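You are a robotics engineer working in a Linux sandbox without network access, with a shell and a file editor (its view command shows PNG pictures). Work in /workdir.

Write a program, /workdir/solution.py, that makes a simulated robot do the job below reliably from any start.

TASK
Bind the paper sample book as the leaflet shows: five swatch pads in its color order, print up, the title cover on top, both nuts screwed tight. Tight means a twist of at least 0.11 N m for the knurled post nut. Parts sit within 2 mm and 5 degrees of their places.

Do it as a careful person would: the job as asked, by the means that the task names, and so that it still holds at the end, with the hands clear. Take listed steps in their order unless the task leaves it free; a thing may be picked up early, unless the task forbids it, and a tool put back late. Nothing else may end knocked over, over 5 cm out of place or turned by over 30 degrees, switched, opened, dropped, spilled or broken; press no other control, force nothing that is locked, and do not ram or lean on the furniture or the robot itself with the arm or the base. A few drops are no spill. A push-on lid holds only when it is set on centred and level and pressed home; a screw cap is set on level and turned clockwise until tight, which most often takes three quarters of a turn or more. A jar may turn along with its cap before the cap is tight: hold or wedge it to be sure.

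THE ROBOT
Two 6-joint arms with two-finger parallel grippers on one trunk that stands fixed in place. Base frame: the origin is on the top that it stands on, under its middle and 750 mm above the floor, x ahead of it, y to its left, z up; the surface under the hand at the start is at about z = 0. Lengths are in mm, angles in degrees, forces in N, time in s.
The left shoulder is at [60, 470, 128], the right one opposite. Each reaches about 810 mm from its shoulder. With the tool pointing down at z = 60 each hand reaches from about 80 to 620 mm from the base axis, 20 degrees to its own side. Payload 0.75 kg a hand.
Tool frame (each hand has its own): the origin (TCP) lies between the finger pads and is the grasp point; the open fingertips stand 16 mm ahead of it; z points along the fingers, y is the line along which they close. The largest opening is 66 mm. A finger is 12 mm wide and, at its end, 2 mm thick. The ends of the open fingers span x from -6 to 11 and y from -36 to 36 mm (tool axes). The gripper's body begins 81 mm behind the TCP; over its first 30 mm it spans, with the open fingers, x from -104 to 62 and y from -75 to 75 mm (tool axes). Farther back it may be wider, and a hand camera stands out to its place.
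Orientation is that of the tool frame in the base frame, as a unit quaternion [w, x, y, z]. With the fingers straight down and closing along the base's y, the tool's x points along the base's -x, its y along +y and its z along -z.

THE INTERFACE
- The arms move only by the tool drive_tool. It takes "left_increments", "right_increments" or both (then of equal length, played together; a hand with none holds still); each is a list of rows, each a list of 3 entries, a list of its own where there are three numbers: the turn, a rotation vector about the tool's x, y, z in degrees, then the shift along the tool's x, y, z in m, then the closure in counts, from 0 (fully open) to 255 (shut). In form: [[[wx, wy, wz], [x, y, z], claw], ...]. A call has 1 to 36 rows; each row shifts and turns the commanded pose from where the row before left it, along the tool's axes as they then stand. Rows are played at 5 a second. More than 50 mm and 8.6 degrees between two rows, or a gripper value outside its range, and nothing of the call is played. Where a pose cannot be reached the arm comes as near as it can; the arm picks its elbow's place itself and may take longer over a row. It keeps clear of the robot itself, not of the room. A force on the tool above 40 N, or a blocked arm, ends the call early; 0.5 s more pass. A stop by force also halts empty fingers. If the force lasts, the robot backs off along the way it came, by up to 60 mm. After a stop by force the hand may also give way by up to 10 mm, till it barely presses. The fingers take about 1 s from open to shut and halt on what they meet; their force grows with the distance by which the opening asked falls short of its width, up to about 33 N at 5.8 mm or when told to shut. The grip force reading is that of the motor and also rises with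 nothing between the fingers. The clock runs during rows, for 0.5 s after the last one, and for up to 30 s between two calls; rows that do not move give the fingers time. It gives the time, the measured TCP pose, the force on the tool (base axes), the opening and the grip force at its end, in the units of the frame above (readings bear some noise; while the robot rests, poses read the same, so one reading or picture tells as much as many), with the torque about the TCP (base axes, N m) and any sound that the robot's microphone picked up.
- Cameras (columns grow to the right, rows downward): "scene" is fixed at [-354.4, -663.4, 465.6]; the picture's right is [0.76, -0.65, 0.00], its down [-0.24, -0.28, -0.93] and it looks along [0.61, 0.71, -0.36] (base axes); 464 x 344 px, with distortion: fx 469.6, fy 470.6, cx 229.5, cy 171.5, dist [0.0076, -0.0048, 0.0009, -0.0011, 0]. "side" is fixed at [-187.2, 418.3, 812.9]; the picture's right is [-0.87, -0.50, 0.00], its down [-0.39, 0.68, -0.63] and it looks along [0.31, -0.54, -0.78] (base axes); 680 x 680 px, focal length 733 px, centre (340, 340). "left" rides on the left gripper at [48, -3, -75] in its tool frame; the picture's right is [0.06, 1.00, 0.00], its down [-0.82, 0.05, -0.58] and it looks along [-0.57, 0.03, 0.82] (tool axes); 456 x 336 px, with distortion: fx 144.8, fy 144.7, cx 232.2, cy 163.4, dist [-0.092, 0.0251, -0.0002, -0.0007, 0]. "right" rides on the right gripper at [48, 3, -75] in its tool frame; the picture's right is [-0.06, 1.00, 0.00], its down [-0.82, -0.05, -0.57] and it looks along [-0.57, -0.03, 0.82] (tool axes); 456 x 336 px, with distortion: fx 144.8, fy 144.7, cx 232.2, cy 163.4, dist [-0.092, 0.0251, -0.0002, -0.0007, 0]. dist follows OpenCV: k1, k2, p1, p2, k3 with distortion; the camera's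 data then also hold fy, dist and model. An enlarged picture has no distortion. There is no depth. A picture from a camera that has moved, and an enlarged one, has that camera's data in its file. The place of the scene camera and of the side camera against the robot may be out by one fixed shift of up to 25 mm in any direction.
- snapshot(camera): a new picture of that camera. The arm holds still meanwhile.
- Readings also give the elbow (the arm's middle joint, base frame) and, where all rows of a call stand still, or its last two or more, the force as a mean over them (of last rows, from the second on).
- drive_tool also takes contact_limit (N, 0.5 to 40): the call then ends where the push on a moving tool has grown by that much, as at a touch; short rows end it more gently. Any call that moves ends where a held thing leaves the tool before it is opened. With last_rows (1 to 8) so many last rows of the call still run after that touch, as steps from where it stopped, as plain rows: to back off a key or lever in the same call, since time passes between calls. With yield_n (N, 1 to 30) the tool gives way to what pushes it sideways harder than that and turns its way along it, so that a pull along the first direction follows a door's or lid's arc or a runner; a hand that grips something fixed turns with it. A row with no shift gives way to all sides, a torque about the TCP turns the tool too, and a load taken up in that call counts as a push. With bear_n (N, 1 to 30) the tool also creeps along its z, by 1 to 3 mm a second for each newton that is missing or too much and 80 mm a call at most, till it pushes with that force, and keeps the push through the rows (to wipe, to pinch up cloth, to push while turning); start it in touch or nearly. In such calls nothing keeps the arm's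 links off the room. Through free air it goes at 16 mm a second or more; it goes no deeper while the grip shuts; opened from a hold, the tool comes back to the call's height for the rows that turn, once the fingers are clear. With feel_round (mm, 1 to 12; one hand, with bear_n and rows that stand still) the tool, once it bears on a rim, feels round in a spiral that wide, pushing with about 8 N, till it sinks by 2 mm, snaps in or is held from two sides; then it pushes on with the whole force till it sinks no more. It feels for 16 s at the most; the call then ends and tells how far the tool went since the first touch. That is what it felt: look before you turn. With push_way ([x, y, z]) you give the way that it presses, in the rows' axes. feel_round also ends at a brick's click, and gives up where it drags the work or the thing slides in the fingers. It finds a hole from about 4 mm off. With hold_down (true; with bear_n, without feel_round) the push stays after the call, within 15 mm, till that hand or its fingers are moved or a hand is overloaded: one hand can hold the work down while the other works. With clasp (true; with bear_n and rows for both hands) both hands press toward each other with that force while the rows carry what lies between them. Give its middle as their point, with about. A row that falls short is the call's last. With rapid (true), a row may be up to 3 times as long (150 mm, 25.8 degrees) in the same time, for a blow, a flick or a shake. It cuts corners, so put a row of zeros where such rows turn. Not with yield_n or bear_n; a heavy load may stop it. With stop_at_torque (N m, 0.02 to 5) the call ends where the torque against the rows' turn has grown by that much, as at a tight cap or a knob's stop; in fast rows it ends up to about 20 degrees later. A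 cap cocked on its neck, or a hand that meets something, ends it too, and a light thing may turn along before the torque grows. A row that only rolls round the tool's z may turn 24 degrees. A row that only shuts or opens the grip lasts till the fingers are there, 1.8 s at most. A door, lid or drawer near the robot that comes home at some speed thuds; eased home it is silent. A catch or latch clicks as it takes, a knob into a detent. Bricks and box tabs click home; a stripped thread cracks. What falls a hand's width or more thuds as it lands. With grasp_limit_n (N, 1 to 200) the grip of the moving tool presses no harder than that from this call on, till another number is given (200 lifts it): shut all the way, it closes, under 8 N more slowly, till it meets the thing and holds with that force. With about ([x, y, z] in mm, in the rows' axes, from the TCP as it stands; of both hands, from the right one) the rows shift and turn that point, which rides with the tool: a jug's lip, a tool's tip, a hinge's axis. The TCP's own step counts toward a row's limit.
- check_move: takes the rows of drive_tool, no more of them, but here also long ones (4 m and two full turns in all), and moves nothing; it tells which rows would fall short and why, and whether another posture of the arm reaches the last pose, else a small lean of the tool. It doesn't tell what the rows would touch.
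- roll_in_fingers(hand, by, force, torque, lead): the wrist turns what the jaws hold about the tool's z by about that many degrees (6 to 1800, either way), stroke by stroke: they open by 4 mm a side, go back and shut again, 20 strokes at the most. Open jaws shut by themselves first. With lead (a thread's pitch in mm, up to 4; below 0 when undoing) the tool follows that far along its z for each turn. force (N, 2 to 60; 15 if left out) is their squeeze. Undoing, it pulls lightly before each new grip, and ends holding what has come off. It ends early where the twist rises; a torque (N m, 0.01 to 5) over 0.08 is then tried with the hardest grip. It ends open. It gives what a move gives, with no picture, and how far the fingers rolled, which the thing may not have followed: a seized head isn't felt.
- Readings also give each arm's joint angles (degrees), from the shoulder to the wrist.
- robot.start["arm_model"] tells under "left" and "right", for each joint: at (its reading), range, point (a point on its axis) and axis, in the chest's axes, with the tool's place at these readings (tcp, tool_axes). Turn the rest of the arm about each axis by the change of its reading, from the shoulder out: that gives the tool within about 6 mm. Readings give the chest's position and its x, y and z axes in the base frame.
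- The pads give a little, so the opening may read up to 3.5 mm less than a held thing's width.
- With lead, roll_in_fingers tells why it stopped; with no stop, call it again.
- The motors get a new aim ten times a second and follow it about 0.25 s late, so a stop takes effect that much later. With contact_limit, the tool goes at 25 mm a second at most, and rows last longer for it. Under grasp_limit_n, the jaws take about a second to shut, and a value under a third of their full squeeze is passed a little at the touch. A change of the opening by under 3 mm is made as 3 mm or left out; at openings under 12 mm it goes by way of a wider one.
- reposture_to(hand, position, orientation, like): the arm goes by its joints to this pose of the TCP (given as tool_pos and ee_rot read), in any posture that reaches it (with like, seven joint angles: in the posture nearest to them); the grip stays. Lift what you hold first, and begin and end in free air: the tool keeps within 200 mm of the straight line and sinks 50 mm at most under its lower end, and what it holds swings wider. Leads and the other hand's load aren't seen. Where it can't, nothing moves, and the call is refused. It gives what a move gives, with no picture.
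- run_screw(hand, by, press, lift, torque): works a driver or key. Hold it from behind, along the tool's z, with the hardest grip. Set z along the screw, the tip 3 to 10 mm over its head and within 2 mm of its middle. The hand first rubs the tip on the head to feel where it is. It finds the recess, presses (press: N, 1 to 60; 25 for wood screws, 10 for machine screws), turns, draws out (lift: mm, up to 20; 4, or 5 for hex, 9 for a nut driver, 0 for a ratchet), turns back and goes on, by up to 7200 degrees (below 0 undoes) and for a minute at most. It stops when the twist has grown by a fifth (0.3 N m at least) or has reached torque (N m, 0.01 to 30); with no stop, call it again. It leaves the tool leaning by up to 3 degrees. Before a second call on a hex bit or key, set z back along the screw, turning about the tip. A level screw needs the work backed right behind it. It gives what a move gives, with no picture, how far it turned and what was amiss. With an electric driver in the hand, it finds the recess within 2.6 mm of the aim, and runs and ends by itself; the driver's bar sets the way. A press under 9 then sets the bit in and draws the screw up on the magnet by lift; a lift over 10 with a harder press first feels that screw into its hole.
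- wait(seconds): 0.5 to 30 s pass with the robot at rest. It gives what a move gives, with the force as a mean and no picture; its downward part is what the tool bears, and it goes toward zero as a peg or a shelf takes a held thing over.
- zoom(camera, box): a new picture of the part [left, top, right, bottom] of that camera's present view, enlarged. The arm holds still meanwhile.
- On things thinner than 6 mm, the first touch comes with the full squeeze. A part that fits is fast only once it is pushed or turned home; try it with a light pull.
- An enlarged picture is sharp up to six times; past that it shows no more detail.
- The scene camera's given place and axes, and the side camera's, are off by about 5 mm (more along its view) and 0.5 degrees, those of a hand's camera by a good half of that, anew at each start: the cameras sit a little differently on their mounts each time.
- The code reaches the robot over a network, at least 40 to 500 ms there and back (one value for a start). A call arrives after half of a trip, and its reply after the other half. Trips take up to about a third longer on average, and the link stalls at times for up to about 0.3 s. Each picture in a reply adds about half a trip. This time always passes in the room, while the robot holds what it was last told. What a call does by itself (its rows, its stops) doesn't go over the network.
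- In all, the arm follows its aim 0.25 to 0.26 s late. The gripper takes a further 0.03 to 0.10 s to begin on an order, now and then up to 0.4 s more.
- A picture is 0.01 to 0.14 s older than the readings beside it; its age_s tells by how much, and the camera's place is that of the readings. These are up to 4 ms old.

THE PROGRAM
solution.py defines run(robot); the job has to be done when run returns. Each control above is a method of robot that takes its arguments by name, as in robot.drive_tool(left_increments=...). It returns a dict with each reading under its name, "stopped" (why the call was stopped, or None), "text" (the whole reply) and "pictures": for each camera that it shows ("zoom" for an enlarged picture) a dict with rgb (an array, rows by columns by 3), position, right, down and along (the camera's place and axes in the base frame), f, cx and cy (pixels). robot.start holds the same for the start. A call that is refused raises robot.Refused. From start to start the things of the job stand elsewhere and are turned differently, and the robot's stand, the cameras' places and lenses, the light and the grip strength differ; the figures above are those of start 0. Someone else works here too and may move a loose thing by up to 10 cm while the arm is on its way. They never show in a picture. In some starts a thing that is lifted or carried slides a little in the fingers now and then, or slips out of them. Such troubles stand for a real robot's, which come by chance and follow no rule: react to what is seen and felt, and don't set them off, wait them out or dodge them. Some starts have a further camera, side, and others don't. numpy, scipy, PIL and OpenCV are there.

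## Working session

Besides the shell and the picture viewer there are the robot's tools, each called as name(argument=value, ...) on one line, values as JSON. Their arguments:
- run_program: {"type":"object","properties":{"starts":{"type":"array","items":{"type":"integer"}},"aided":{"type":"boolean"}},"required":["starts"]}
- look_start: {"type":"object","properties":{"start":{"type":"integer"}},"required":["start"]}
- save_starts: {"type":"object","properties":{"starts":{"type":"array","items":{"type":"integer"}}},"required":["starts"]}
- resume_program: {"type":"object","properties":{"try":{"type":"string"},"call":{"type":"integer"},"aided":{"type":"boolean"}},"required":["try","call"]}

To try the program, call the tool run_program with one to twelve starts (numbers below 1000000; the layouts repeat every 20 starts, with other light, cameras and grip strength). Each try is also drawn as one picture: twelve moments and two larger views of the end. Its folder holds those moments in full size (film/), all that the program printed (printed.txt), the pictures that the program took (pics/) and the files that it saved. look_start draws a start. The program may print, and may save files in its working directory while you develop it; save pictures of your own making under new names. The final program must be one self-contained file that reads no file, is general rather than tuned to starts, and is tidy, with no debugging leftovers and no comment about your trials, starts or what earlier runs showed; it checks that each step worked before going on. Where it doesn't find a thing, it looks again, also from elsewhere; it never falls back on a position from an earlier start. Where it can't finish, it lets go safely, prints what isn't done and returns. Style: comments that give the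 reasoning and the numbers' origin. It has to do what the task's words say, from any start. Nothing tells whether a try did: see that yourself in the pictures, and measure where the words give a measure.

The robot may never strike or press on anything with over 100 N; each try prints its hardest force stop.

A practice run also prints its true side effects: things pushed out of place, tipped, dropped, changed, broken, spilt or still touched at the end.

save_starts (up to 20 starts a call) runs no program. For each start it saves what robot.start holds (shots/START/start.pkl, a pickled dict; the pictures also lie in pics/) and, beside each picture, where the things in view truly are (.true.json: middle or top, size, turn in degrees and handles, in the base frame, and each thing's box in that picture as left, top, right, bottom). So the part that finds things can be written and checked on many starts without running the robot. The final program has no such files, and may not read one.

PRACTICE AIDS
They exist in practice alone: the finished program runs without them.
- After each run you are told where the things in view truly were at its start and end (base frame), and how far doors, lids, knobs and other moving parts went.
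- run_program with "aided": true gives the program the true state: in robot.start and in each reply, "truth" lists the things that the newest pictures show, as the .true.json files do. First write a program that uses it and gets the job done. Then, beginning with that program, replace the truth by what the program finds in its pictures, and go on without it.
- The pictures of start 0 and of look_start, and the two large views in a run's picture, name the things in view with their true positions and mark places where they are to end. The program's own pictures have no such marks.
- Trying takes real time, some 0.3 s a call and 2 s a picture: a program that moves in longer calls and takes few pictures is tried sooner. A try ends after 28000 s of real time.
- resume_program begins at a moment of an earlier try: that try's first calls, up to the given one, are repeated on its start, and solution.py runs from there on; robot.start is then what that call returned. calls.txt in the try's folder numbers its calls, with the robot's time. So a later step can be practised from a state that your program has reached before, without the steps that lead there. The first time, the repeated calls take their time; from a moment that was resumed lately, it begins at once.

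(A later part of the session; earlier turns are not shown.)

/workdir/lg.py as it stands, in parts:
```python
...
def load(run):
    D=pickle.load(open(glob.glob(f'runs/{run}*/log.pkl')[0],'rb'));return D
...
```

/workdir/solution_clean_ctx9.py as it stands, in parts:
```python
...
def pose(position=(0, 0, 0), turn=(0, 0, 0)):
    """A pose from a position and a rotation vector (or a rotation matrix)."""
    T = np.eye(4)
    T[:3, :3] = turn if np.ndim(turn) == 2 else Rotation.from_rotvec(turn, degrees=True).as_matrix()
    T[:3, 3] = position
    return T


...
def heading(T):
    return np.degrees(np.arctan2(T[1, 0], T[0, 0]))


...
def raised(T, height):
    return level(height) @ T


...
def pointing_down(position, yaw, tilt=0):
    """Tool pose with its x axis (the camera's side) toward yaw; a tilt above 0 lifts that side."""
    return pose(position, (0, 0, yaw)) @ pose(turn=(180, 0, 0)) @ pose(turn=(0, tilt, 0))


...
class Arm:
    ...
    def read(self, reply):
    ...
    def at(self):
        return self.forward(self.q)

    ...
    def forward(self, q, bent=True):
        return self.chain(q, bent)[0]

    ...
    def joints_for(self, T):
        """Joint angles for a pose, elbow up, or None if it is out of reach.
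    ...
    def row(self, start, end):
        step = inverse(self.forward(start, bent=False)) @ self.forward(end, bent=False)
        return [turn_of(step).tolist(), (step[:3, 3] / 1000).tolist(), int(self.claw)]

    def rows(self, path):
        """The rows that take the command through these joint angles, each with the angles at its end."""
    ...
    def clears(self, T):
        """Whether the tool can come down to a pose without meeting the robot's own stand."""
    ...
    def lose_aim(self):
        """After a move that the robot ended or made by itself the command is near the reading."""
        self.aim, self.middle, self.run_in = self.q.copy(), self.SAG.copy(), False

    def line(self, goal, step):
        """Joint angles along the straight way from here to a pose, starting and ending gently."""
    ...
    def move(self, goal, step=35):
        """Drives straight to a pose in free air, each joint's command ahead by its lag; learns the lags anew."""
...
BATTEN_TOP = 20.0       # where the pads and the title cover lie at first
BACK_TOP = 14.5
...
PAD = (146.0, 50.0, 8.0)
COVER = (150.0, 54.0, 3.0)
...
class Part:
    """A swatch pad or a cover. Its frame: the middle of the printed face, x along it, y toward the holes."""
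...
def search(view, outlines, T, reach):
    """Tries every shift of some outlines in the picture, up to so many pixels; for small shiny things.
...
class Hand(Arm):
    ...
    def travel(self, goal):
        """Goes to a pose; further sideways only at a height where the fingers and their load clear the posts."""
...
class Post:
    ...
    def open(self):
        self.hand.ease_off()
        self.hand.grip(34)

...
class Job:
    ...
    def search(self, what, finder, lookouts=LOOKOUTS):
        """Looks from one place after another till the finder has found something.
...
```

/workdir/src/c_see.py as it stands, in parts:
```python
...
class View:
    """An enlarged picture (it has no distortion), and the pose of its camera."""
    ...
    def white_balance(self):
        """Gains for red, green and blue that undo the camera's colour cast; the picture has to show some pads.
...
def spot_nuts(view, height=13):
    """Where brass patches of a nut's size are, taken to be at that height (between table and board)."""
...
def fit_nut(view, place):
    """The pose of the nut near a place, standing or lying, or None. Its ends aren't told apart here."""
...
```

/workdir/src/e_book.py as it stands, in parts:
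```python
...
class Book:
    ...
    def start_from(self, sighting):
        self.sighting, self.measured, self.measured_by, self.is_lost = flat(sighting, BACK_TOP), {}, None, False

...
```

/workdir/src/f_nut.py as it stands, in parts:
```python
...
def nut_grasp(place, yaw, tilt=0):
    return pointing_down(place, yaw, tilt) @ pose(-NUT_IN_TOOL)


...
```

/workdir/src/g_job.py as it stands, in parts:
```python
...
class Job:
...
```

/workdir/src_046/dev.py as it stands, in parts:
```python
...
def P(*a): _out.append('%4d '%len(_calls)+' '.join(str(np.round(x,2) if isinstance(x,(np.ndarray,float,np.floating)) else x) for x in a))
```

```bash
cd /workdir && cat mk.sh mkres.py; cat src/head.py; ls src; cat > s1.py <<'E'
import pickle,glob,re,collections,sys
c=collections.Counter()
for f in sorted(glob.glob('runs/04[26]_*/log.pkl')):
    L=pickle.load(open(f,'rb'))
    for i,(n,k,r) in enumerate(L['calls']):
        if n in('drive_tool','check_move') and isinstance(r,dict):
            t=r['text']
            if re.search('short|reach|clear',t) and (n=='drive_tool' or 'fall short' in t):
                print(f,i,n,r.get('stopped'),[l for l in t.split('\n') if re.search('short|reach|clear',l)])
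E
python3 s1.py | cut -c1-420 | head -40
```

```text
#!/bin/bash
# usage: mk.sh tail...   -> solution.py (dev build)
cd /workdir; cat src/a_geom.py src/b_arm.py src/c_see.py src/d_hand.py "$@" src/dev.py > solution.py; python3 -m py_compile solution.py
# mkres.py RUN logindex nparts -> src/xr.py  (resume harness)
from dv import *
import sys,base64
run,idx,n=sys.argv[1],int(sys.argv[2]),int(sys.argv[3])
for f in('d_hand','e_book'): exec(open(f'src/{f}.py').read())
D=load(run);L=looks(run,['stack','post','survey']);st=dict(D['start'])
st['pictures']={h:{**st['pictures'][h],'rgb':np.zeros((336,456,0))} for h in('left','right')}
truth={t['name']:t for t in st.pop('truth')}
S=dict(start=st,hands={},n=n,measured={})
for i,o in L.items():
    if i<idx:
        S['hands'][o['hand']]=(o['mount'],o['bend'])
        if o['tag']=='stack' and i+3 in L or i+2 in L and L[i+2]['tag']=='post' and o['tag']=='stack':
            for k in range(n,-1,-1):
                b=Book();b.sighting=pose((*truth['back cover']['centre'][:2],BACK_TOP),(0,0,-87));b.parts=[Part(c,c,PAD) for c in['purple','green','yellow','orange','red']][:k]+[Part('t','navy',COVER)]*(k==6)
                T=b.find(o['v'])
                if T is not None and abs(T[2,3]-BACK_TOP)<8 and lean(T)<3: S['measured'][o['hand']]=(T,o['bend']);break
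S['book']=pose((*truth['back cover']['centre'][:2],BACK_TOP),(0,0,-87))
S['homes']={k.split()[0]:pose((*t['centre'][:2],t['centre'][2]+4),(0,0,t['yaw'])) for k,t in truth.items() if 'centre' in t}
S['homes']['navy']=S['homes']['title']
open('src/xr.py','w').write('''
import pickle,base64
_S=pickle.loads(base64.b64decode(%r))
def resumed(robot):
    now=robot.start;robot.start=_S['start'];job=Job(robot)
    for h in job.hands:
        h.read(now);h.aim=h.q.copy();h.mount,h.bend=_S['hands'][h.hand];h.mount_known=True;h.bend_known=bool(np.abs(h.bend).max())
        h.claw=0 if h.width>64 else 255 if now[h.hand+'_grip_force']>10 else round(255*(1-h.width/66))
    job.hand=min(job.hands,key=lambda h:abs(h.at[1,3]))
    job.leaflet=pose((480,-40,42),(0,0,-88))@pose(turn=(63,0,0))
    parts=[Part(c+' pad',c,PAD) for c in['purple','green','yellow','orange','red']]+[Part('title cover','navy',COVER)]
    job.book.start_from(_S['book']);job.book.parts=parts[:_S['n']]
    for p in parts[:_S['n']+1]: p.home=_S['homes'][p.colour];job.cleared.insert(0,raised(p.home,-8))
    job.book.measured={h:_S['measured'][h.hand] for h in job.hands if h.hand in _S['measured']}
    return job,parts
'''%base64.b64encode(pickle.dumps(S)))
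print('call',sum(c[0]!='note' for c in D['calls'][:idx]),{h:v[0][:3,3] for h,v in S['measured'].items()})
"""Binds the paper sample book: five swatch pads in the leaflet's order, the title cover, and two knurled nuts.

Everything is found with the hand cameras, by fitting the things' outlines to enlarged pictures. Each part is
gripped across its middle, measured again in the fingers, set on both posts and eased down. Each nut is set on
its post, run down in half turns, and tightened till the wrist reads the task's twist. Every step is checked
in a picture or a reading; after a mishap the thing is looked for anew and the step is done again.
"""

a_geom.py
b_arm.py
c_see.py
d_hand.py
dev.py
e_book.py
f_nut.py
g_job.py
head.py
x1.py
x10.py
x11.py
x12.py
x13.py
x14.py
x2.py
x3.py
x4.py
x5.py
x6.py
x7.py
x8.py
x9.py
xr.py
```

save_starts(starts=[716])

```text
shots/716: start.pkl, pics/000_scene.true.json, pics/000_right.true.json, pics/000_left.true.json, pics/000_side.true.json
```

```bash
cd /workdir && cat > mkres2.py <<'E'
# mkres2.py START -> src/xr.py  (resume harness for the nut stage; needs shots/START)
import sys,base64,pickle,json,glob,numpy as np
out={}
for n in sys.argv[1:]:
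    st=dict(pickle.load(open(f'shots/{n}/start.pkl','rb')))
    st['pictures']={h:{**st['pictures'][h],'rgb':np.zeros((336,456,0))} for h in('left','right')}
    st.pop('truth',None)
    truth={}
    for f in glob.glob(f'shots/{n}/pics/*.true.json'):
        d=json.load(open(f)); d=d if isinstance(d,list) else d.get('things',d)
        for t in d: truth[t['name']]=t
    out[n]=dict(start=st,truth=truth)
open('src/xr.py','w').write('''
import pickle,base64
_S=pickle.loads(base64.b64decode(%r))
def resumed(robot,n,side='right'):
    S=_S[str(n)];now=robot.start;robot.start=S['start'];job=Job(robot);truth=S['truth']
    for h in job.hands:
        h.read(now);h.lose_aim()
        h.claw=0 if h.width>64 else 255 if now[h.hand+'_grip_force']>10 else round(255*(1-h.width/66))
    job.hand=job.hands[side=='left']
    job.leaflet=pose((truth['leaflet']['centre'][0]-50,truth['leaflet']['centre'][1],42),(0,0,-88))@pose(turn=(63,0,0))
    parts=[Part(c+' pad',c,PAD) for c in['purple','green','yellow','orange','red']]+[Part('title cover','title',COVER)]
    job.book.start_from(pose((*truth['back cover']['centre'][:2],BACK_TOP),(0,0,-87)));job.book.parts=parts
    for k,t in truth.items():
        if k.split()[0] in ('purple','green','yellow','orange','red','title'): job.cleared.append(pose((*t['centre'][:2],BATTEN_TOP),(0,0,t['yaw'])))
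    return job
'''%base64.b64encode(pickle.dumps(out)))
E
python3 mkres2.py 716 && cat > src/y1.py <<'E'

def run(robot):
    job=resumed(robot,716);h=job.hand
    P(h.q,h.at[:3,3],heading(h.at),h.limits)
    place=np.array([79,-79,9.])
    for claw in (0,108):
      h.claw=claw
      for tilt in (0,15,-15):
        P(claw,tilt,[(yaw,int(h.clears(nut_grasp(place,yaw,tilt)))) for yaw in range(-180,180,20)])
    h.claw=0
    goal=pointing_down(place+(0,0,80),-100)@pose((20,0,0))
    P(h.joints_for(goal))
    h.travel(goal)
    P(h.reply['stopped'],h.reply['text'],list(h.reply))
    P(robot.calls[-2][2]['text'])
    P(h.q,h.at[:3,3],heading(h.at))
    robot.snapshot(camera='side');robot.snapshot(camera='scene')
E
./mk.sh src/e_book.py src/f_nut.py src/g_job.py src/xr.py src/y1.py
```

```text
(no output)
```

resume_program(try="047_start716", call=631, aided=true)

```text
start 716: the program ran to its end; ended at 1164 s after 109 calls; force stops 0; side effects: none; picture: runs/049_start716/film.png
truly, at the start (base frame, mm): purple swatch pad middle [322.0, 190.0, 24.0], turned -87.0 degrees; green swatch pad middle [152.0, 181.0, 24.0], turned -87.0 degrees; yellow swatch pad middle [178.0, -269.0, 24.0], turned -87.0 degrees; orange swatch pad middle [348.0, -259.0, 24.0], turned 93.0 degrees; red swatch pad middle [237.0, 186.0, 24.0], turned 93.0 degrees; title cover middle [335.0, -34.0, 21.0], turned -87.0 degrees; knurled post nut middle [86.0, -61.0, 7.0], turned -136.0 degrees; knurled post nut middle [112.0, -157.0, 9.0], turned 100.0 degrees; white swatch pad middle [263.0, -264.0, 24.0], turned -87.0 degrees; sample book board middle [250.0, -39.0, 10.0], turned -87.0 degrees; back cover middle [225.0, -40.0, 38.0], turned -87.0 degrees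; leaflet middle [532.0, 89.0, 133.0], turned -87.0 degrees
truly, at the end (base frame, mm): purple swatch pad middle [229.0, -48.0, 18.0], turned -88.0 degrees; green swatch pad middle [229.0, -48.0, 26.0], turned -87.0 degrees; yellow swatch pad middle [229.0, -48.0, 34.0], turned -88.0 degrees; orange swatch pad middle [229.0, -48.0, 42.0], turned -88.0 degrees; red swatch pad middle [229.0, -48.0, 50.0], turned -88.0 degrees; title cover middle [228.0, -48.0, 56.0], turned -87.0 degrees; knurled post nut middle [243.0, 1.0, 64.0], turned 132.0 degrees; knurled post nut middle [79.0, -79.0, 9.0], turned 164.0 degrees; back cover middle [229.0, -48.0, 38.0], turned -88.0 degrees; sample book board middle [254.0, -47.0, 10.0], turned -87.0 degrees; white swatch pad middle [265.0, -271.0, 24.0], turned -87.0 degrees; leaflet middle [532.0, 89.0, 133.0], turned -87.0 degrees; tied bouquet middle [513.0, 622.0, 221.0], turned -90.0 degrees; glass jar middle [497.0, 615.0, 79.0], turned -90.0 degrees
```

```bash
cd /workdir && cp solution_clean_ctx9.py solution.py; cut -c1-600 runs/049_start716/trace.txt | grep -v -E "^(left_|chest|right_(w|m|g|e))"; python3 - <<'E'
import pickle,collections
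L=pickle.load(open('runs/049_start716/log.pkl','rb'))
c=collections.Counter(r['text'] for n,k,r in L['calls'] if n=='check_move')
for t,n in list(c.items())[:6]: print(n,t[:500]);print()
E
ls runs/049_start716/pics | tail -4
```

```text
   0 [ 89.46  10.74 102.51  -1.47  64.84  84.17] [ 68.6 -73.2  93.8] -174.17 [[-175.  175.]
 [-104.   70.]
 [   2.  178.]
 [-175.  175.]
 [-105.  126.]
 [-175.  175.]]
  17 0 0 [(-180, 1), (-160, 0), (-140, 1), (-120, 0), (-100, 0), (-80, 1), (-60, 0), (-40, 0), (-20, 0), (0, 1), (20, 0), (40, 0), (60, 0), (80, 0), (100, 1), (120, 1), (140, 1), (160, 1)]
  35 0 15 [(-180, 1), (-160, 1), (-140, 1), (-120, 0), (-100, 0), (-80, 1), (-60, 0), (-40, 0), (-20, 0), (0, 0), (20, 0), (40, 0), (60, 1), (80, 1), (100, 1), (120, 1), (140, 1), (160, 1)]
  52 0 -15 [(-180, 0), (-160, 0), (-140, 1), (-120, 1), (-100, 1), (-80, 1), (-60, 1), (-40, 1), (-20, 1), (0, 1), (20, 1), (40, 1), (60, 0), (80, 0), (100, 1), (120, 0), (140, 0), (160, 1)]
  69 108 0 [(-180, 1), (-160, 0), (-140, 1), (-120, 0), (-100, 0), (-80, 1), (-60, 0), (-40, 0), (-20, 0), (0, 1), (20, 0), (40, 0), (60, 0), (80, 0), (100, 1), (120, 1), (140, 1), (160, 1)]
  87 108 15 [(-180, 1), (-160, 1), (-140, 1), (-120, 0), (-100, 0), (-80, 1), (-60, 0), (-40, 0), (-20, 0), (0, 0), (20, 0), (40, 0), (60, 1), (80, 1), (100, 1), (120, 1), (140, 1), (160, 1)]
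 104 108 -15 [(-180, 0), (-160, 0), (-140, 1), (-120, 1), (-100, 1), (-80, 1), (-60, 1), (-40, 1), (-20, 1), (0, 1), (20, 1), (40, 1), (60, 0), (80, 0), (100, 1), (120, 0), (140, 0), (160, 1)]
 104 [ 87.63   7.94 107.38   0.    64.73   7.59]
 107 None clock: 1164.0
right_tool_pos: [76.0, -99.4, 86.6]
right_joint angles: [87.5, 8.4, 0.0, 107.3, 0.1, 64.9, 7.4]
right joints allow a turn about the tool's z of: [160.0, -180.0]
 107 clock: 1162.7
right_tool_pos: [74.5, -97.4, 116.5]
right_joint angles: [87.9, 6.0, 0.0, 104.3, -0.1, 69.5, 7.8]
right joints allow a turn about the tool's z of: [160.0, -180.0]
 107 [ 87.55   8.31 107.38   0.03  64.84   7.47] [ 76.  -99.4  86.6] -99.98
60 every row is in reach

2 right hand would fall short: row 4 (row 4: the arm would meet the robot's body; short by 8.0 mm and 0.0 degrees; no clear posture reaches the last pose from here; it does with the tool turned by [-5.0, 14.0, 0.0] degrees about the base axes)

2 right hand would fall short: row 4 (row 4: the arm would meet the robot's body; short by 9.0 mm and 0.0 degrees; no clear posture reaches the last pose from here; it does with the tool turned by [-4.0, 14.0, 0.0] degrees about the base axes)

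2 right hand would fall short: row 4 (row 4: the arm would meet the robot's body; short by 5.0 mm and 0.0 degrees; no clear posture reaches the last pose from here; it does with the tool turned by [-9.0, 12.0, 0.0] degrees about the base axes)

2 right hand would fall short: row 4 (row 4: the arm would meet the robot's body; short by 17.0 mm and 0.0 degrees; no clear posture reaches the last pose from here; it does with the tool turned by [-8.0, 13.0, 0.0] degrees about the base axes)

2 right hand would fall short: row 4 (row 4: the arm would meet the robot's body; short by 67.0 mm and 0.0 degrees; no clear posture reaches the last pose from here; it does with the tool turned by [-1.0, 15.0, 0.0] degrees about the base axes)

799_side.json
799_side.png
800_scene.json
800_scene.png
```

```bash
cd /workdir && grep -n "^def \|^class " src/c_see.py; sed -n '/^class View/,/^class Fit/p' src/c_see.py | head -120; sed -n '/^def spot_nuts/,$p' src/c_see.py | head -150
```

```text
27:def circle(radius, centre=(0, 0, 0), count=24):
32:def slab(size, rounding=3.0, top=(0, 0, 0)):
39:def rod(radius, bottom, top):
43:class Outline:
66:def fingers(opening):
98:class Part:
111:def against(colour, tint):
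118:class View:
205:def find_edges(view, outline, T, reach):
239:def find_all_edges(view, outlines, T, reach):
243:class Fit:
277:def best_fit(view, outlines, guess, slack):
285:def share_on_edges(view, outlines, T, within=1.5):
293:def search(view, outlines, T, reach):
311:def find_slabs(view, colour, outlines, plane, rolls=(0,)):
333:def find_part(view, part, plane):
347:def contrast_of_holes(view, T):
356:def darkness_of_text(view, T):
363:def navy_at(view, T, points):
368:def shows_label(view, T):
372:def shows_print(view, part, T):
376:def find_back_cover(view, outlines=NEST):
385:def spot_nuts(view, height=13):
398:def amid_navy(view, place):
405:def fit_nut(view, place):
420:def track_nut(view, guess):
429:def shows_bore(view, nut):
439:def read_leaflet(view):
class View:
    """An enlarged picture (it has no distortion), and the pose of its camera."""

    def __init__(self, picture, camera, gains=(1, 1, 1)):
        self.camera, self.f, self.centre = camera, picture["f"], np.array([picture["cx"], picture["cy"]])
        self.rgb = cv2.GaussianBlur(np.minimum(picture["rgb"] * np.float32(gains), 255), (0, 0), 0.7)
        self.shape = self.rgb.shape[:2]
        logs = np.log(cv2.GaussianBlur(self.rgb, (0, 0), 0.7) + 8)      # + 8 quiets the grain in the dark
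        self.tint = logs[..., :2] - logs[..., 1:]
        self.distance = {name: against(name, self.tint)[0] for name in COLOURS}
        self.hidden = np.zeros(self.shape, np.uint8)
        self.known = {}

    def white_balance(self):
        """Gains for red, green and blue that undo the camera's colour cast; the picture has to show some pads.

        The best cast brings the most of the known colours into the picture, each with as little sunshine as may be."""
        steps = np.arange(-0.3, 0.31, 0.02, dtype=np.float32)
        casts = np.stack(np.meshgrid(steps, steps), axis=-1).reshape(-1, 1, 2)
        tints, score = self.tint[::10, ::10][self.hidden[::10, ::10] == 0] - casts, 0
        for name in COLOURS:
            distance, sunshine = against(name, tints)
            score += np.sqrt(np.mean(np.exp(-(distance / 0.05) ** 2) * (1 - 0.3 * sunshine), axis=1))
        red, blue = casts[score.argmax(), 0]
        gains = np.exp([-red, 0, blue])
        return gains / gains.min()      # what is overexposed stays white

    def project(self, points):
        seen = apply(inverse(self.camera), points)
        return self.f * seen[..., :2] / np.maximum(seen[..., 2:], 1) + self.centre

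    def on_plane(self, pixels, plane):
        """Where the rays through these pixels meet the x-y plane of a pose, in that pose's frame."""
        camera = inverse(plane) @ self.camera
        slopes = (np.asarray(pixels, float) - self.centre) / self.f
        rays = np.concatenate([slopes, np.ones_like(slopes[..., :1])], axis=-1) @ camera[:3, :3].T
        return camera[:3, 3] - rays * camera[2, 3] / np.minimum(rays[..., 2:], -0.05)

    def hide(self, points):
        hull = cv2.convexHull(np.clip(self.project(points), -5000, 5000).astype(np.int32))
        cv2.fillConvexPoly(self.hidden, hull, 1)

    def hide_all_but(self, points):
        window = np.ones_like(self.hidden)
        cv2.fillConvexPoly(window, cv2.convexHull(np.round(self.project(points)).astype(np.int32)), 0)
        self.hidden |= window

    def pick(self, image, pixels):
        x, y = np.moveaxis(np.asarray(pixels, np.float32).reshape(len(pixels), -1, 2), -1, 0)
        values = cv2.remap(image, x, y, cv2.INTER_LINEAR, borderMode=cv2.BORDER_REPLICATE)
        return values.reshape(np.shape(pixels)[:-1] + image.shape[2:])

    def shows(self, pixels, margin=3):
        inside = np.all((pixels > margin) & (pixels < np.array(self.shape[::-1]) - 1 - margin), axis=-1)
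        return inside & (self.pick(self.hidden, pixels) == 0)

    def likeness(self, colour):
        """From 0 to 1 for each pixel: whether this is the nearest of the known colours."""
        if colour == "title" and colour not in self.known:      # navy and its label, whose border blurs away from afar
            self.known[colour] = self.likeness("navy").copy()
            for blob in self.blobs("navy", 40):
                cv2.fillConvexPoly(self.known[colour], cv2.convexHull(blob), 1)
        if colour not in self.known:
            if colour == "black":
                lead = 0.3 * np.log(0.5 * np.median(self.rgb) / (self.rgb.max(axis=2) + 1))
            elif colour == "ink":           # much darker than the paper round it, in sun or shade
                light = self.rgb.max(axis=2) + 1
                lead = 0.3 * np.log(0.55 * cv2.morphologyEx(light, cv2.MORPH_CLOSE, np.ones((61, 61))) / light)
            elif colour == "brass":         # like the yellow paper, but redder, and paler in its gleam
                lead = np.minimum(self.tint[..., 1] - 0.59, 0.5 * self.tint[..., 1] + 0.05 - self.tint[..., 0])
            elif colour == "warm":          # a nut with its dull side: yellower than the ground, in sun or shade
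                warmth = self.tint @ [1, 0.6]
                lead = warmth - max(np.median(warmth) + 0.13, 0.3)
            else:
                lead = np.min([d for name, d in self.distance.items() if name != colour], 0) - self.distance[colour]
            self.known[colour] = (0.5 + 0.5 * np.tanh(lead / 0.06)).astype(np.float32)
        return self.known[colour]

    def blobs(self, colour, least, gaps=0):
        """The outlines (pixels) of the patches of one colour, largest first; gaps of so many pixels are bridged."""
        mask = ((self.likeness(colour) > 0.5) & (self.hidden == 0)).astype(np.uint8)
        mask = cv2.morphologyEx(mask, cv2.MORPH_CLOSE, np.ones((gaps | 1, gaps | 1), np.uint8))
        mask = cv2.morphologyEx(mask, cv2.MORPH_OPEN, np.ones((3, 3), np.uint8))
        found = cv2.findContours(mask, cv2.RETR_EXTERNAL, cv2.CHAIN_APPROX_NONE)[0]
        return [c[:, 0] for c in sorted(found, key=cv2.contourArea, reverse=True) if cv2.contourArea(c) > least]


def find_edges(view, outline, T, reach):
    """Searches so many pixels to either side of a silhouette for the thing's real edge.

    Gives the points that are in view, their normals, the pixels of the edge, and how plain it is."""
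    points, normals = outline.samples(view, T)
    pixels = view.project(apply(T, points))
    seen = view.shows(pixels)
    points, normals, pixels = points[seen], normals[seen], pixels[seen]
    if not len(points):
        return points, normals, pixels, np.zeros(0)
    steps = np.arange(-reach - 3, reach + 3.1, 0.5)
    line = pixels[:, None] + steps[:, None] * normals[:, None]
    aside = normals[:, None, ::-1] * [1, -1]
    rgb = sum(view.pick(view.rgb, line + k * aside) for k in (-1, 0, 1)) / 3
    inner, outer = rgb[:, 4:-8], rgb[:, 8:-4]
    jump = np.linalg.norm(outer - inner, axis=2)
    score = jump / (np.linalg.norm(outer + inner, axis=2) / 2 + 40)
    if outline.kind == "hole":
        score *= inner.sum(axis=2) < outer.sum(axis=2)
    if outline.kind != "edge":
        like = view.pick(view.likeness(outline.colour), line)
        score *= like[:, 12:] if outline.kind == "hole" else like[:, :-12] * (1 - 0.85 * like[:, 12:])
    score *= view.shows(line[:, 6:-6], 1) * np.exp(-0.5 * (steps[6:-6] / reach) ** 2)
    rows, best = np.arange(len(points)), score.argmax(axis=1)
    strength = score[rows, best]
    for _ in range(3):      # the colour tells which edge it is, the steepest place tells where exactly
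        best = np.clip(best, 1, jump.shape[1] - 2)
        best += np.argmax([jump[rows, best + k] for k in (-1, 0, 1)], axis=0) - 1
    best = np.clip(best, 1, jump.shape[1] - 2)
    a, b, c = (jump[rows, best + k] for k in (-1, 0, 1))
    offset = steps[6:-6][best] + np.clip(0.25 * (a - c) / np.minimum(a - 2 * b + c, -1e-6), -0.5, 0.5)
    return points, normals, pixels + offset[:, None] * normals, np.clip(strength / 0.05 - 0.4, 0, 1)

def spot_nuts(view, height=13):
    """Where brass patches of a nut's size are, taken to be at that height (between table and board)."""
    found = []
    for blob in view.blobs("brass", 20, round(view.f / 40)):    # gleams cut a nut into stripes
        hull, sides = cv2.moments(cv2.convexHull(blob)), cv2.minAreaRect(blob)[1]
        place = view.on_plane([hull["m10"] / hull["m00"], hull["m01"] / hull["m00"]], pose((0, 0, height)))
        place[2] = height
        radius = np.sqrt(hull["m00"] / np.pi) * apply(inverse(view.camera), place)[2] / view.f
        if 0.7 < radius / NUT_RADIUS < 1.7 and max(sides) < 2.2 * min(sides):
            found.append(place)
    return found


def amid_navy(view, place):
    """Whether a spot shows against the title cover."""
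    facing = pose(place, view.camera[:3, :3])
    ring = view.project(apply(facing, circle(2 * NUT_RADIUS)))
    return np.sum(view.pick(view.likeness("navy"), ring) * view.shows(ring)) > 0.2 * view.shows(ring).sum()


def fit_nut(view, place):
    """The pose of the nut near a place, standing or lying, or None. Its ends aren't told apart here."""
    fits = []
    for spot in sorted(spot_nuts(view, place[2]), key=lambda spot: np.linalg.norm(spot - place))[:1]:
        for height in place[2] + np.array([-6, 6]):
            middle = np.r_[view.on_plane(view.project(spot), pose((0, 0, height)))[:2], height]
            guesses = [(pose(middle), [5, 5, 10, 0.7, 0.7, 0.01])]
            for yaw in range(0, 180, 30):
                guesses.append((pose(middle, (0, 0, yaw)) @ pose(turn=(0, 90, 0)), [10, 5, 5, 20, 1.5, 0.01]))
            fits += [Fit(view, [outline], *guess) for outline in LOOSE_NUT for guess in guesses]
    best = max(fits, key=lambda fit: fit.share, default=None)
    P('    nutfit', best and best.share)  #DEV
    return best.T if best and best.share > 0.6 else None


def track_nut(view, guess):
    """The pose of an upright nut within some 4 mm of a guess, in the fingers or on a post; or None."""
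    shift, _ = search(view, NUT_OVER_BOOK[:1], guess, 45)
    start = guess @ pose(view.on_plane(view.project(guess[:3, 3]) + shift, guess))
    fit = Fit(view, NUT_OVER_BOOK, start, [3, 3, 5, 3, 3, 0.01], (12,) + Fit.NARROW)
    P('    track', fit.share)  #DEV
    return fit.T if fit.share > 0.65 else None


def shows_bore(view, nut):
    """Whether the end that this pose takes for the open one has a dark, sharply bounded middle."""
    bore = [Outline(circle(BORE_RADIUS, BORE), "brass", "hole", 2.0)]
    fit = Fit(view, bore, nut, [1.5, 1.5, 0.01, 0.01, 0.01, 0.01], (10, 6, 3, 2.5))
    inner, outer = (np.median(view.pick(view.rgb, view.project(apply(fit.T, circle(radius, BORE)))).sum(axis=1)) + 24
                    for radius in (BORE_RADIUS - 0.7, BORE_RADIUS + 0.7))
    P('    bore', fit.share, inner / outer)  #DEV
    return fit.share > 0.6 and inner < 0.7 * outer


def read_leaflet(view):
    """The five pads' colours from the bottom of the book up, and the leaflet's pose; None if they aren't plain."""
    along_pad = np.array([(x, y - 0.38 * x, 0) for x in range(-20, 21, 4) for y in (-2, 2)])
    for blob in view.blobs("ink", 300)[:12]:
        x, y, _ = view.on_plane(cv2.minAreaRect(blob)[0], pose((0, 0, LEAFLET_HEIGHT)))
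        for yaw in (-90, -110, -70) if np.hypot(x, y) < 1200 else ():
            T = pose((x, y, LEAFLET_HEIGHT), (0, 0, yaw)) @ pose(turn=(LEAFLET_LEAN, 0, 0))
            for marks in LEAFLET_MARKS[:1], LEAFLET_MARKS:
                T = Fit(view, marks, T, [40, 40, 40, 3, 10, 5]).T
            pixels = view.project(apply(T, LEAFLET_PADS[:, None] + along_pad))
            if min(share_on_edges(view, [mark], T) for mark in LEAFLET_MARKS) > 0.5 and view.shows(pixels).all():
                distances = np.median([view.pick(view.distance[name], pixels) for name in PAD_COLOURS], axis=2)
                order = [PAD_COLOURS[k] for k in distances.argmin(axis=0)]
                best, second = np.sort(distances, axis=0)[:2]
                P('   ', order, best, second)  #DEV
                if len(set(order)) == len(order) and np.all(best < 0.6 * second):
                    return order, T
    return None
```

```bash
cd /workdir && sed -n 1,26p src/c_see.py; sed -n 43,97p src/c_see.py; sed -n 239,292p src/c_see.py; cat dv.py; cat > s2.py <<'E'
from dv import *
import json,sys
def pv(run,n,gains=(1,1,1)):
    d=json.load(open(f'runs/{run}/pics/{n:03d}_zoom.json'))
    d['rgb']=cv2.imread(f'runs/{run}/pics/{n:03d}_zoom.png')[...,::-1]
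    R=Rotation.from_matrix(np.transpose([d['right'],d['down'],d['along']])).as_matrix()
    return View(d,pose(d['position'],R),gains)
if __name__=='__main__':
  run='047_start716'
  g=pv(run,5).white_balance();print(g)
  for w,c in (691,692),(699,700),(717,718),(724,725):
    s=spot_nuts(pv(run,w,g));v=pv(run,c,g);T=fit_nut(v,s[0]);print(w,s,None if T is None else (T[:3,3],T[:3,2],np.degrees(np.arctan2(-T[1,2],-T[0,2]))))
  for w in 707,711: print(w,spot_nuts(pv(run,w,g)))
E
python3 s2.py
```

```text
# ---------------------------------------------------------------- the things (mm; measured in enlarged pictures)

# Colours as (log red/green, log green/blue), which shade leaves alone: each in cool light, and in sunshine.
COLOURS = {
    "purple": ((0.24, -0.44), (0.41, -0.30)), "red": ((0.75, 0.05), (0.97, 0.19)),
    "green": ((-0.31, 0.38), (-0.15, 0.51)), "yellow": ((0.12, 0.77), (0.25, 0.94)),
    "orange": ((0.42, 0.57), (0.58, 0.76)), "white": ((-0.01, 0.03), (0.06, 0.09)),
    "navy": ((-0.15, -0.27), (0.0, -0.12)), "wood": ((0.26, 0.16), (0.50, 0.46)),
    "board": ((0.09, 0.19), (0.21, 0.35)), "table": ((0.03, 0.35), (0.19, 0.52)),
}
PAD_COLOURS = ["purple", "red", "green", "yellow", "orange", "white"]

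BOARD_TOP = 12.0        # above the table
BATTEN_TOP = 20.0       # where the pads and the title cover lie at first
BACK_TOP = 14.5
POST_HEIGHT = 50.7      # above the back cover
PAD = (146.0, 50.0, 8.0)
COVER = (150.0, 54.0, 3.0)
HOLES = np.array([[48.0, 16.0, 0.0], [-48.0, 16.0, 0.0]])   # from the middle of the printed face; posts alike
HOLE_RADIUS, POST_RADIUS = 2.9, 2.5
NUT_RADIUS, BORE_RADIUS = 8.9, 2.8
FINGERTIP = 16.0        # ahead of the TCP


class Outline:
    """A convex piece of a thing. The fit looks for its silhouette.

    kind: "solid" has the colour inside, "hole" has it outside, "edge" is any sharp step."""

    def __init__(self, corners, colour=None, kind="solid", spacing=4.0):
        self.corners, self.colour, self.kind, self.spacing = np.asarray(corners, float), colour, kind, spacing

    def samples(self, view, T):
        """Points on the silhouette (in the thing's frame), and the outward normals in the picture."""
        pixels = view.project(apply(T, self.corners))
        hull = cv2.convexHull(pixels.astype(np.float32), returnPoints=False)[:, 0]
        a, b = hull, np.roll(hull, -1)
        along = pixels[b] - pixels[a]
        ends = np.cumsum(np.linalg.norm(along, axis=1))
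        count = int(np.clip(ends[-1] / self.spacing, 10, 240))
        way = (np.arange(count) + 0.5) * ends[-1] / count
        k = np.searchsorted(ends, way)
        part = 1 - (ends[k] - way) / np.linalg.norm(along[k], axis=1)
        points = self.corners[a[k]] + part[:, None] * (self.corners[b[k]] - self.corners[a[k]])
        return points, unit(along[k])[:, ::-1] * [1, -1]


def fingers(opening):
    """The fingers' ends in the tool frame: the tip's two corners, and the edges that run back from them."""
    corners = np.array([[9.7, 0, 16], [-0.3, 0, 16], [16.4, 31.8, -32], [-11.7, 0, -51], [0, 50, -55]])
    return [Outline((corners + [0, opening / 2, 0]) * [1, side, 1], "black", spacing=3.0) for side in (-1, 1)]


# The two wooden corners that the back cover lies in, and a post's end from its flat tip down.
NEST = [Outline(slab((31.7, 72.4, 3), 0.3, (68.35 * end, 0, 0.7)), "wood") for end in (-1, 1)]
POST_END = [Outline(circle(1.55), spacing=2.5),
            Outline(np.vstack([circle(1.55), rod(POST_RADIUS, (0, 0, -7), (0, 0, -1))]), spacing=3.0)]
# A nut's frame: its middle, with z toward the closed end, which is domed by 1 mm.
BORE = np.array([0, 0, -7.0])
NUT_BODY = np.vstack([rod(NUT_RADIUS, BORE, (0, 0, 6)), circle(6, -BORE)])
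# Where sunshine falls on a part of the ground, "warm" can fail; so either outline will do.
LOOSE_NUT = [Outline(NUT_BODY, colour, spacing=3.0) for colour in ("warm", "brass")]
# Over the book a nut's side mirrors the dark cover, and only its top looks like brass.
NUT_OVER_BOOK = [Outline(NUT_BODY, kind="edge", spacing=3.0),
                 Outline(circle(NUT_RADIUS, (0, 0, 6), 48), "brass", spacing=3.0)]
ROLLS = (0, 25, -25, 50, -50, 75, -75)      # a fallen part may lean on something; a fit finds it from 13 degrees off
HALF_TURN = pose(turn=(0, 0, 180))
OTHER_END = pose(turn=(180, 0, 0))
LABEL = np.array([(x, y, 0) for x in range(-40, 41, 5) for y in (-3, 0, 3)])   # white on the title cover only
TEXT = np.array([(x, -15.5, 0) for x in range(12, 54)])                          # a pad's line; in the label too

# The leaflet's frame: the middle of its dark picture "from above", x to the right, y up the sheet. Its marks
# are that picture and the back cover of step 1; steps 2 to 6 each show the next pad in full colour.
LEAFLET_LEAN, LEAFLET_HEIGHT = 63.0, 42.0
LEAFLET_MARKS = [Outline([(-91, -33, 0), (91, -33, 0), (91, 33, 0), (-91, 33, 0)], "ink"),
                 Outline([(-298, 170, 0), (-280, 183, 0), (-209, 156, 0), (-227, 143, 0)], "ink", spacing=2.0)]
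LEAFLET_PADS = np.array([(-153, 183, 0), (-54, 182, 0), (44, 181, 0), (-253, 99, 0), (-153, 99, 0)])


def find_all_edges(view, outlines, T, reach):
    return map(np.concatenate, zip(*(find_edges(view, outline, T, reach) for outline in outlines)))


class Fit:
    """The pose at which a thing's outlines lie on the edges in a picture.

    slack: how far the guess may be off, as (mm along x, y, z, degrees about them) in the thing's frame.
    share: the part of the visible outline that has an edge within 1.2 pixels; count: so many points;
    quality: ranks fits by both, and by how closely the points lie on the edges."""

    NARROW = (7, 4, 2.5, 2.5)       # how far it searches (pixels), round by round

    def __init__(self, view, outlines, guess, slack, reaches=(20, 12) + NARROW):
        self.T, x, slack = guess, np.zeros(6), np.asarray(slack, float)
        for reach in reaches:
            points, normals, edges, plain = find_all_edges(view, outlines, self.T, reach)
            if plain.sum() < 6:
                self.share = self.count = self.quality = 0
                return

            def misses(x):
                return ((view.project(apply(guess @ pose(x[:3], x[3:]), points)) - edges) * normals).sum(axis=1)

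            scale = max(reach / 4, 0.5)
            miss = misses(x)
            J = np.transpose([(misses(x + 1e-3 * e) - miss) / 1e-3 for e in np.eye(6)])
            for soft in (3, 2, 1, 1):       # stray edges count less and less
                weight = plain / (1 + (miss / (soft * scale)) ** 2) ** 2 / (2 * scale) ** 2
                x = x - np.linalg.solve(J.T @ (J * weight[:, None]) + np.diag(slack ** -2.0),
                                        J.T @ (weight * miss) + x / slack ** 2)
                miss = misses(x)
            self.T = guess @ pose(x[:3], x[3:])
            self.count = int(np.sum((np.abs(miss) < 1.2) & (plain > 0.2)))
            self.share = self.count / len(points)
            self.quality = self.share * np.sum(np.exp(-0.5 * (miss / 0.8) ** 2) * (plain > 0.2))


def best_fit(view, outlines, guess, slack):
    """One fit can settle on a neighbouring edge, or miss a far one; so it is begun from each side of the guess."""
    starts = [guess @ pose(shift) for shift in np.vstack([np.zeros(3), np.eye(3), -np.eye(3)]) * slack[:3]]
    best = max((Fit(view, outlines, start, slack) for start in starts), key=lambda fit: fit.quality)
    beside = [Fit(view, outlines, best.T @ pose((along, 0, 0)), slack, Fit.NARROW) for along in (-4.5, 4.5)]
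    return max([best] + beside, key=lambda fit: fit.quality)


def share_on_edges(view, outlines, T, within=1.5):
    """How much of these outlines is seen where this pose puts them (0 if they are out of view)."""
    points, normals, edges, plain = find_all_edges(view, outlines, T, 3)
    if len(points) < 6:
        return 0.0
    return np.mean((np.linalg.norm(view.project(apply(T, points)) - edges, axis=1) < within) & (plain > 0.2))


from lg import *
import os
np.set_printoptions(suppress=True,precision=2,linewidth=200)
for f in ('a_geom','b_arm','c_see'): exec(open(f'src/{f}.py').read())
def camera(p): return pose(p['position'],Rotation.from_matrix(np.array([p['right'],p['down'],p['along']]).T).as_matrix())
class FakeRobot:
    def __init__(s,start): s.start=start
def mount_of(st,h):
    w,x,y,z=st[h+'_ee_rot'];return inverse(pose(st[h+'_tool_pos'],Rotation.from_quat([x,y,z,w]).as_matrix()))@camera(st['pictures'][h])
def draw(view,outlines,T,im=None,s=2,col=(0,255,0)):
    if im is None:
        im=cv2.resize(view.rgb.astype(np.uint8),None,fx=s,fy=s,interpolation=cv2.INTER_CUBIC)
        m=cv2.resize(view.hidden,None,fx=s,fy=s,interpolation=cv2.INTER_NEAREST)>0;im[m]=im[m]//2+np.uint8([0,40,60])
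    for o in outlines:
        p,n=o.samples(view,T)
        for u in view.project(apply(T,p)):
            if abs(u).max()<3000: cv2.circle(im,tuple(np.round(((u+.5)*s-.5)*8).astype(int).tolist()),6,col,-1,cv2.LINE_AA,3)
    return im
STARTS=(101,105,107,110,111,112,116,117)
def looks(run,tags=None):
    """(index, tag, hand, view, arm at pose) for logged looks of the new Hand class"""
    D=load(run);out=[];A={h:Arm(FakeRobot(D['start']),h) for h in('left','right')}
    G={}
    for i,(n,k,r) in enumerate(D['calls']):
        if n=='zoom' and D['calls'][i-1][1][0]=='survey':
            v=View(r['pictures']['zoom'],D['calls'][i-1][1][3])
            for f in fingers(63): v.hide(f.corners+[1.5,0,1.5])
            G[k['camera']]=v.white_balance()
        if n=='zoom' and (tags is None or D['calls'][i-1][1][0] in tags):
            note=D['calls'][i-1][1];a=A[k['camera']];tag,q,bend,mount,width=note[:5];a.bend=bend
            at=a.forward(q);v=View(r['pictures']['zoom'],at@mount,G.get(a.hand,(1,1,1)))
            for f in fingers(width-3): v.hide(apply(at,f.corners+[1.5,0,1.5]))
            out.append(dict(i=i,tag=tag,hand=a.hand,v=v,at=at,q=q,bend=bend,mount=mount,width=width,pic=r['pictures']['zoom'],truth={t['name']:t for t in r.get('truth',[])}))
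    return {o['i']:o for o in out}
def crop(v,point,r=24,s=10,raw=None):
    u=np.round(v.project(point)).astype(int);im=cv2.copyMakeBorder((v.rgb if raw is None else raw).astype(np.uint8),200,200,200,200,0)
    im=cv2.resize(im[u[1]+200-r:u[1]+200+r,u[0]+200-r:u[0]+200+r],None,fx=s,fy=s,interpolation=cv2.INTER_CUBIC)
    def put(outs,T,col=(0,255,0)):
        for o in outs:
            for w in v.project(apply(T,o.samples(v,T)[0])):
                cv2.circle(im,tuple(np.round((w-u+r+.5)*s-.5).astype(int).tolist()),2,col,-1,cv2.LINE_AA)
    return im,put
def P(*a): print(*[np.round(x,2) if isinstance(x,(np.ndarray,float,np.floating)) else x for x in a])
[1.02 1.02 1.  ]
    nutfit 0.84
691 [array([ 72.34, -67.3 ,  13.  ]), array([335.73,  61.59,  13.  ])] (array([ 78.13, -66.04,  -1.98]), array([0.24, 0.97, 0.02]), np.float64(-103.60661192367931))
    nutfit 0.78
699 [array([ 74.4 , -65.67,  13.  ])] (array([ 71.72, -63.36,   0.72]), array([0.24, 0.97, 0.04]), np.float64(-104.0340419183555))
    nutfit 0.91
717 [array([ 78.22, -62.08,  13.  ])] (array([ 73.11, -65.37,  -1.71]), array([0.24, 0.97, 0.01]), np.float64(-103.89268486914987))
    nutfit 0.86
724 [array([ 70.35, -56.54,  13.  ])] (array([ 77.42, -61.23,  -2.75]), array([0.25, 0.97, 0.03]), np.float64(-104.30740364690831))
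707 [array([ 73.04, -60.01,  13.  ])]
711 [array([ 75.62, -60.92,  13.  ])]
```

```bash
cd /workdir && cat > src/y1.py <<'E'

def run(robot):
    job=resumed(robot,716);h=job.hand
    place=np.array([75,-70,9.])
    goal=pointing_down(place+(0,0,80),76)@pose((20,0,0))
    goal=raised(goal,115-goal[2,3])
    P(h.joints_for(goal))
    steps=list(h.rows(h.line(goal,35)))
    P(len(steps),robot.check_move(right_increments=[s[0] for s in steps[:36]])['text'])
    r=robot.drive_tool(right_increments=[s[0] for s in steps[:36]]);h.read(r)
    P(r['stopped'],r['text'],list(r))
    P(h.q,h.at[:3,3],heading(h.at))
    for k,s in enumerate(steps[:36]):
        T=h.forward(s[1]);P(k+1,T[:3,3],heading(T))
    robot.snapshot(camera='side');robot.snapshot(camera='scene')
    r=robot.drive_tool(right_increments=[[[0,0,0],[0,0,0],0]]*3);h.read(r);P(r['stopped'],r['text'][:300],h.at[:3,3],heading(h.at))
    r=robot.drive_tool(right_increments=[[[0,0,0],[0.02,0,0],0]]*3);h.read(r);P(r['stopped'],r['text'][:300],h.at[:3,3],heading(h.at))
    h.lose_aim()
    h.move(pointing_down((200,-100,115),180))
    # how near can the tool come, for each yaw
    def ok(T):
        q=h.joints_for(T)
        if q is None: return None
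        far=h.joints_for(pose((200-T[0,3],0,0))@T)
        if far is None: far=q
        path=[*np.linspace(h.q,far,4),q]
        return 'fall short' not in robot.check_move(right_increments=[h.row(a,b) for a,b in zip(path,path[1:])])['text']
    for z in (20,115):
      for y in (0,-60):
        out=[]
        for yaw in range(-180,180,30):
            lo,hi=-20,200
            for _ in range(5):
                m=(lo+hi)/2
                if ok(pointing_down((m,y,z),yaw)): hi=m
                else: lo=m
            out.append((yaw,int(hi)))
        P(z,y,out)
E
./mk.sh src/e_book.py src/f_nut.py src/g_job.py src/xr.py src/y1.py; cat > s3.py <<'E'
import pickle,glob,numpy as np
for f in sorted(glob.glob('runs/0[34]*/log.pkl')):
    try: L=pickle.load(open(f,'rb'))
    except Exception as e: continue
    st=[np.array(t['centre']) for t in L['start'].get('truth',[]) if 'nut' in t['name'] and 'centre' in t]
    seen=[]
    for n,k,r in L['calls']:
        if n=='zoom':
            for t in r.get('truth',[]):
                if 'nut' in t['name'] and 'centre' in t and t['centre'][2]<22 and np.hypot(*t['centre'][:2])<150:
                    c=np.array(t['centre'])
                    if all(np.linalg.norm(c-s)>8 for s in st+seen): seen.append(c)
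    if seen: print(f,[s.tolist() for s in st],[s.tolist() for s in seen])
E
timeout 500 python3 s3.py
```

```text
(no output)
```

resume_program(try="047_start716", call=631, aided=true)

```text
start 716: the program ran to its end; ended at 1181 s after 235 calls; force stops 0; side effects: none; picture: runs/050_start716/film.png
truly, at the start (base frame, mm): purple swatch pad middle [322.0, 190.0, 24.0], turned -87.0 degrees; green swatch pad middle [152.0, 181.0, 24.0], turned -87.0 degrees; yellow swatch pad middle [178.0, -269.0, 24.0], turned -87.0 degrees; orange swatch pad middle [348.0, -259.0, 24.0], turned 93.0 degrees; red swatch pad middle [237.0, 186.0, 24.0], turned 93.0 degrees; title cover middle [335.0, -34.0, 21.0], turned -87.0 degrees; knurled post nut middle [86.0, -61.0, 7.0], turned -136.0 degrees; knurled post nut middle [112.0, -157.0, 9.0], turned 100.0 degrees; white swatch pad middle [263.0, -264.0, 24.0], turned -87.0 degrees; sample book board middle [250.0, -39.0, 10.0], turned -87.0 degrees; back cover middle [225.0, -40.0, 38.0], turned -87.0 degrees; leaflet middle [532.0, 89.0, 133.0], turned -87.0 degrees
truly, at the end (base frame, mm): purple swatch pad middle [229.0, -48.0, 18.0], turned -88.0 degrees; green swatch pad middle [229.0, -48.0, 26.0], turned -87.0 degrees; yellow swatch pad middle [229.0, -48.0, 34.0], turned -88.0 degrees; orange swatch pad middle [229.0, -48.0, 42.0], turned -88.0 degrees; red swatch pad middle [229.0, -48.0, 50.0], turned -88.0 degrees; title cover middle [228.0, -48.0, 56.0], turned -87.0 degrees; knurled post nut middle [243.0, 1.0, 64.0], turned 132.0 degrees; knurled post nut middle [79.0, -79.0, 9.0], turned 164.0 degrees; back cover middle [229.0, -48.0, 38.0], turned -88.0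 degrees; sample book board middle [254.0, -47.0, 10.0], turned -87.0 degrees; white swatch pad middle [265.0, -271.0, 24.0], turned -87.0 degrees; leaflet middle [532.0, 89.0, 133.0], turned -87.0 degrees; tied bouquet middle [513.0, 622.0, 221.0], turned -90.0 degrees; glass jar middle [497.0, 615.0, 79.0], turned -90.0 degrees
```

```bash
cd /workdir && cp solution_clean_ctx9.py solution.py; R=$(ls -d runs/* | tail -1); echo $R; cut -c1-500 $R/trace.txt | grep -v -E "^(left|chest|right_(w|m|g|e))"
```

```text
runs/050_start716
   0 [  87.32   14.56   92.66   -0.01   72.74 -168.72]
   1 41 right hand would fall short: row 22, 23, 24, 25, 26, 27, 28, 29, 30, 31, 32, 33, 34, 35, 36 (row 22: the arm would meet the robot's body; short by 1.0 mm and 5.0 degrees; another posture of the arm reaches the last pose)
   2 None clock: 1153.4
right_tool_pos: [71.2, -65.4, 99.7]
right_joint angles: [88.9, 12.4, 0.0, 98.8, -1.0, 68.1, -45.1]
right hand out of reach, approached as far as the arm can: row 22 (row 22: the arm would meet the robot's body; short by 1.0 mm and 6.0 degrees)
right joints allow a turn about the tool's z of: [220.0, 0.0]
   2 [ 88.96  12.42  98.86  -1.14  68.05 -44.98] [ 71.2 -65.4  99.7] -45.69
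   2 1 [ 68.74 -72.92  94.07] -171.05
   2 2 [ 69.02 -72.35  94.6 ] -164.8
   2 3 [ 69.3  -71.79  95.13] -158.54
   2 4 [ 69.58 -71.22  95.66] -152.29
   2 5 [ 69.86 -70.66  96.19] -146.04
   2 6 [ 70.15 -70.09  96.72] -139.78
   2 7 [ 70.43 -69.53  97.25] -133.53
   2 8 [ 70.71 -68.96  97.78] -127.27
   2 9 [ 70.99 -68.4   98.31] -121.02
   2 10 [ 71.27 -67.83  98.84] -114.76
   2 11 [ 71.55 -67.27  99.36] -108.51
   2 12 [ 71.83 -66.7   99.89] -102.25
   2 13 [ 72.11 -66.14 100.42] -96.0
   2 14 [ 72.39 -65.57 100.95] -89.75
   2 15 [ 72.67 -65.01 101.48] -83.5
   2 16 [ 72.95 -64.44 102.01] -77.24
   2 17 [ 73.24 -63.88 102.54] -70.99
   2 18 [ 73.52 -63.31 103.07] -64.74
   2 19 [ 73.8  -62.75 103.6 ] -58.49
   2 20 [ 74.08 -62.18 104.13] -52.24
   2 21 [ 74.36 -61.61 104.66] -45.99
   2 22 [ 74.64 -61.05 105.19] -39.73
   2 23 [ 74.92 -60.48 105.72] -33.48
   2 24 [ 75.2  -59.92 106.25] -27.23
   2 25 [ 75.48 -59.35 106.78] -20.97
   2 26 [ 75.76 -58.79 107.31] -14.72
   2 27 [ 76.05 -58.22 107.84] -8.46
   2 28 [ 76.33 -57.66 108.37] -2.21
   2 29 [ 76.61 -57.09 108.9 ] 4.05
   2 30 [ 76.89 -56.53 109.43] 10.3
   2 31 [ 77.17 -55.96 109.96] 16.56
   2 32 [ 77.45 -55.4  110.49] 22.81
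   2 33 [ 77.73 -54.83 111.02] 29.07
   2 34 [ 78.01 -54.27 111.55] 35.33
   2 35 [ 78.29 -53.7  112.08] 41.58
   2 36 [ 78.57 -53.14 112.61] 47.84
   5 None clock: 1154.8
   6 None clock: 1156.0
  64 20 0 [(-180, 76), (-150, 76), (-120, 96), (-90, 103), (-60, 96), (-30, 83), (0, 117), (30, 83), (60, 96), (90, 138), (120, 103), (150, 83)]
 121 20 -60 [(-180, 69), (-150, 90), (-120, 90), (-90, 83), (-60, 69), (-30, 103), (0, 62), (30, 90), (60, 83), (90, 131), (120, 48), (150, 62)]
 178 115 0 [(-180, 41), (-150, 35), (-120, 55), (-90, 55), (-60, 55), (-30, 28), (0, 83), (30, 48), (60, 55), (90, 138), (120, 55), (150, 28)]
 235 115 -60 [(-180, 28), (-150, 35), (-120, 41), (-90, -13), (-60, 35), (-30, 76), (0, 21), (30, 35), (60, 41), (90, 131), (120, 14), (150, 21)]
```

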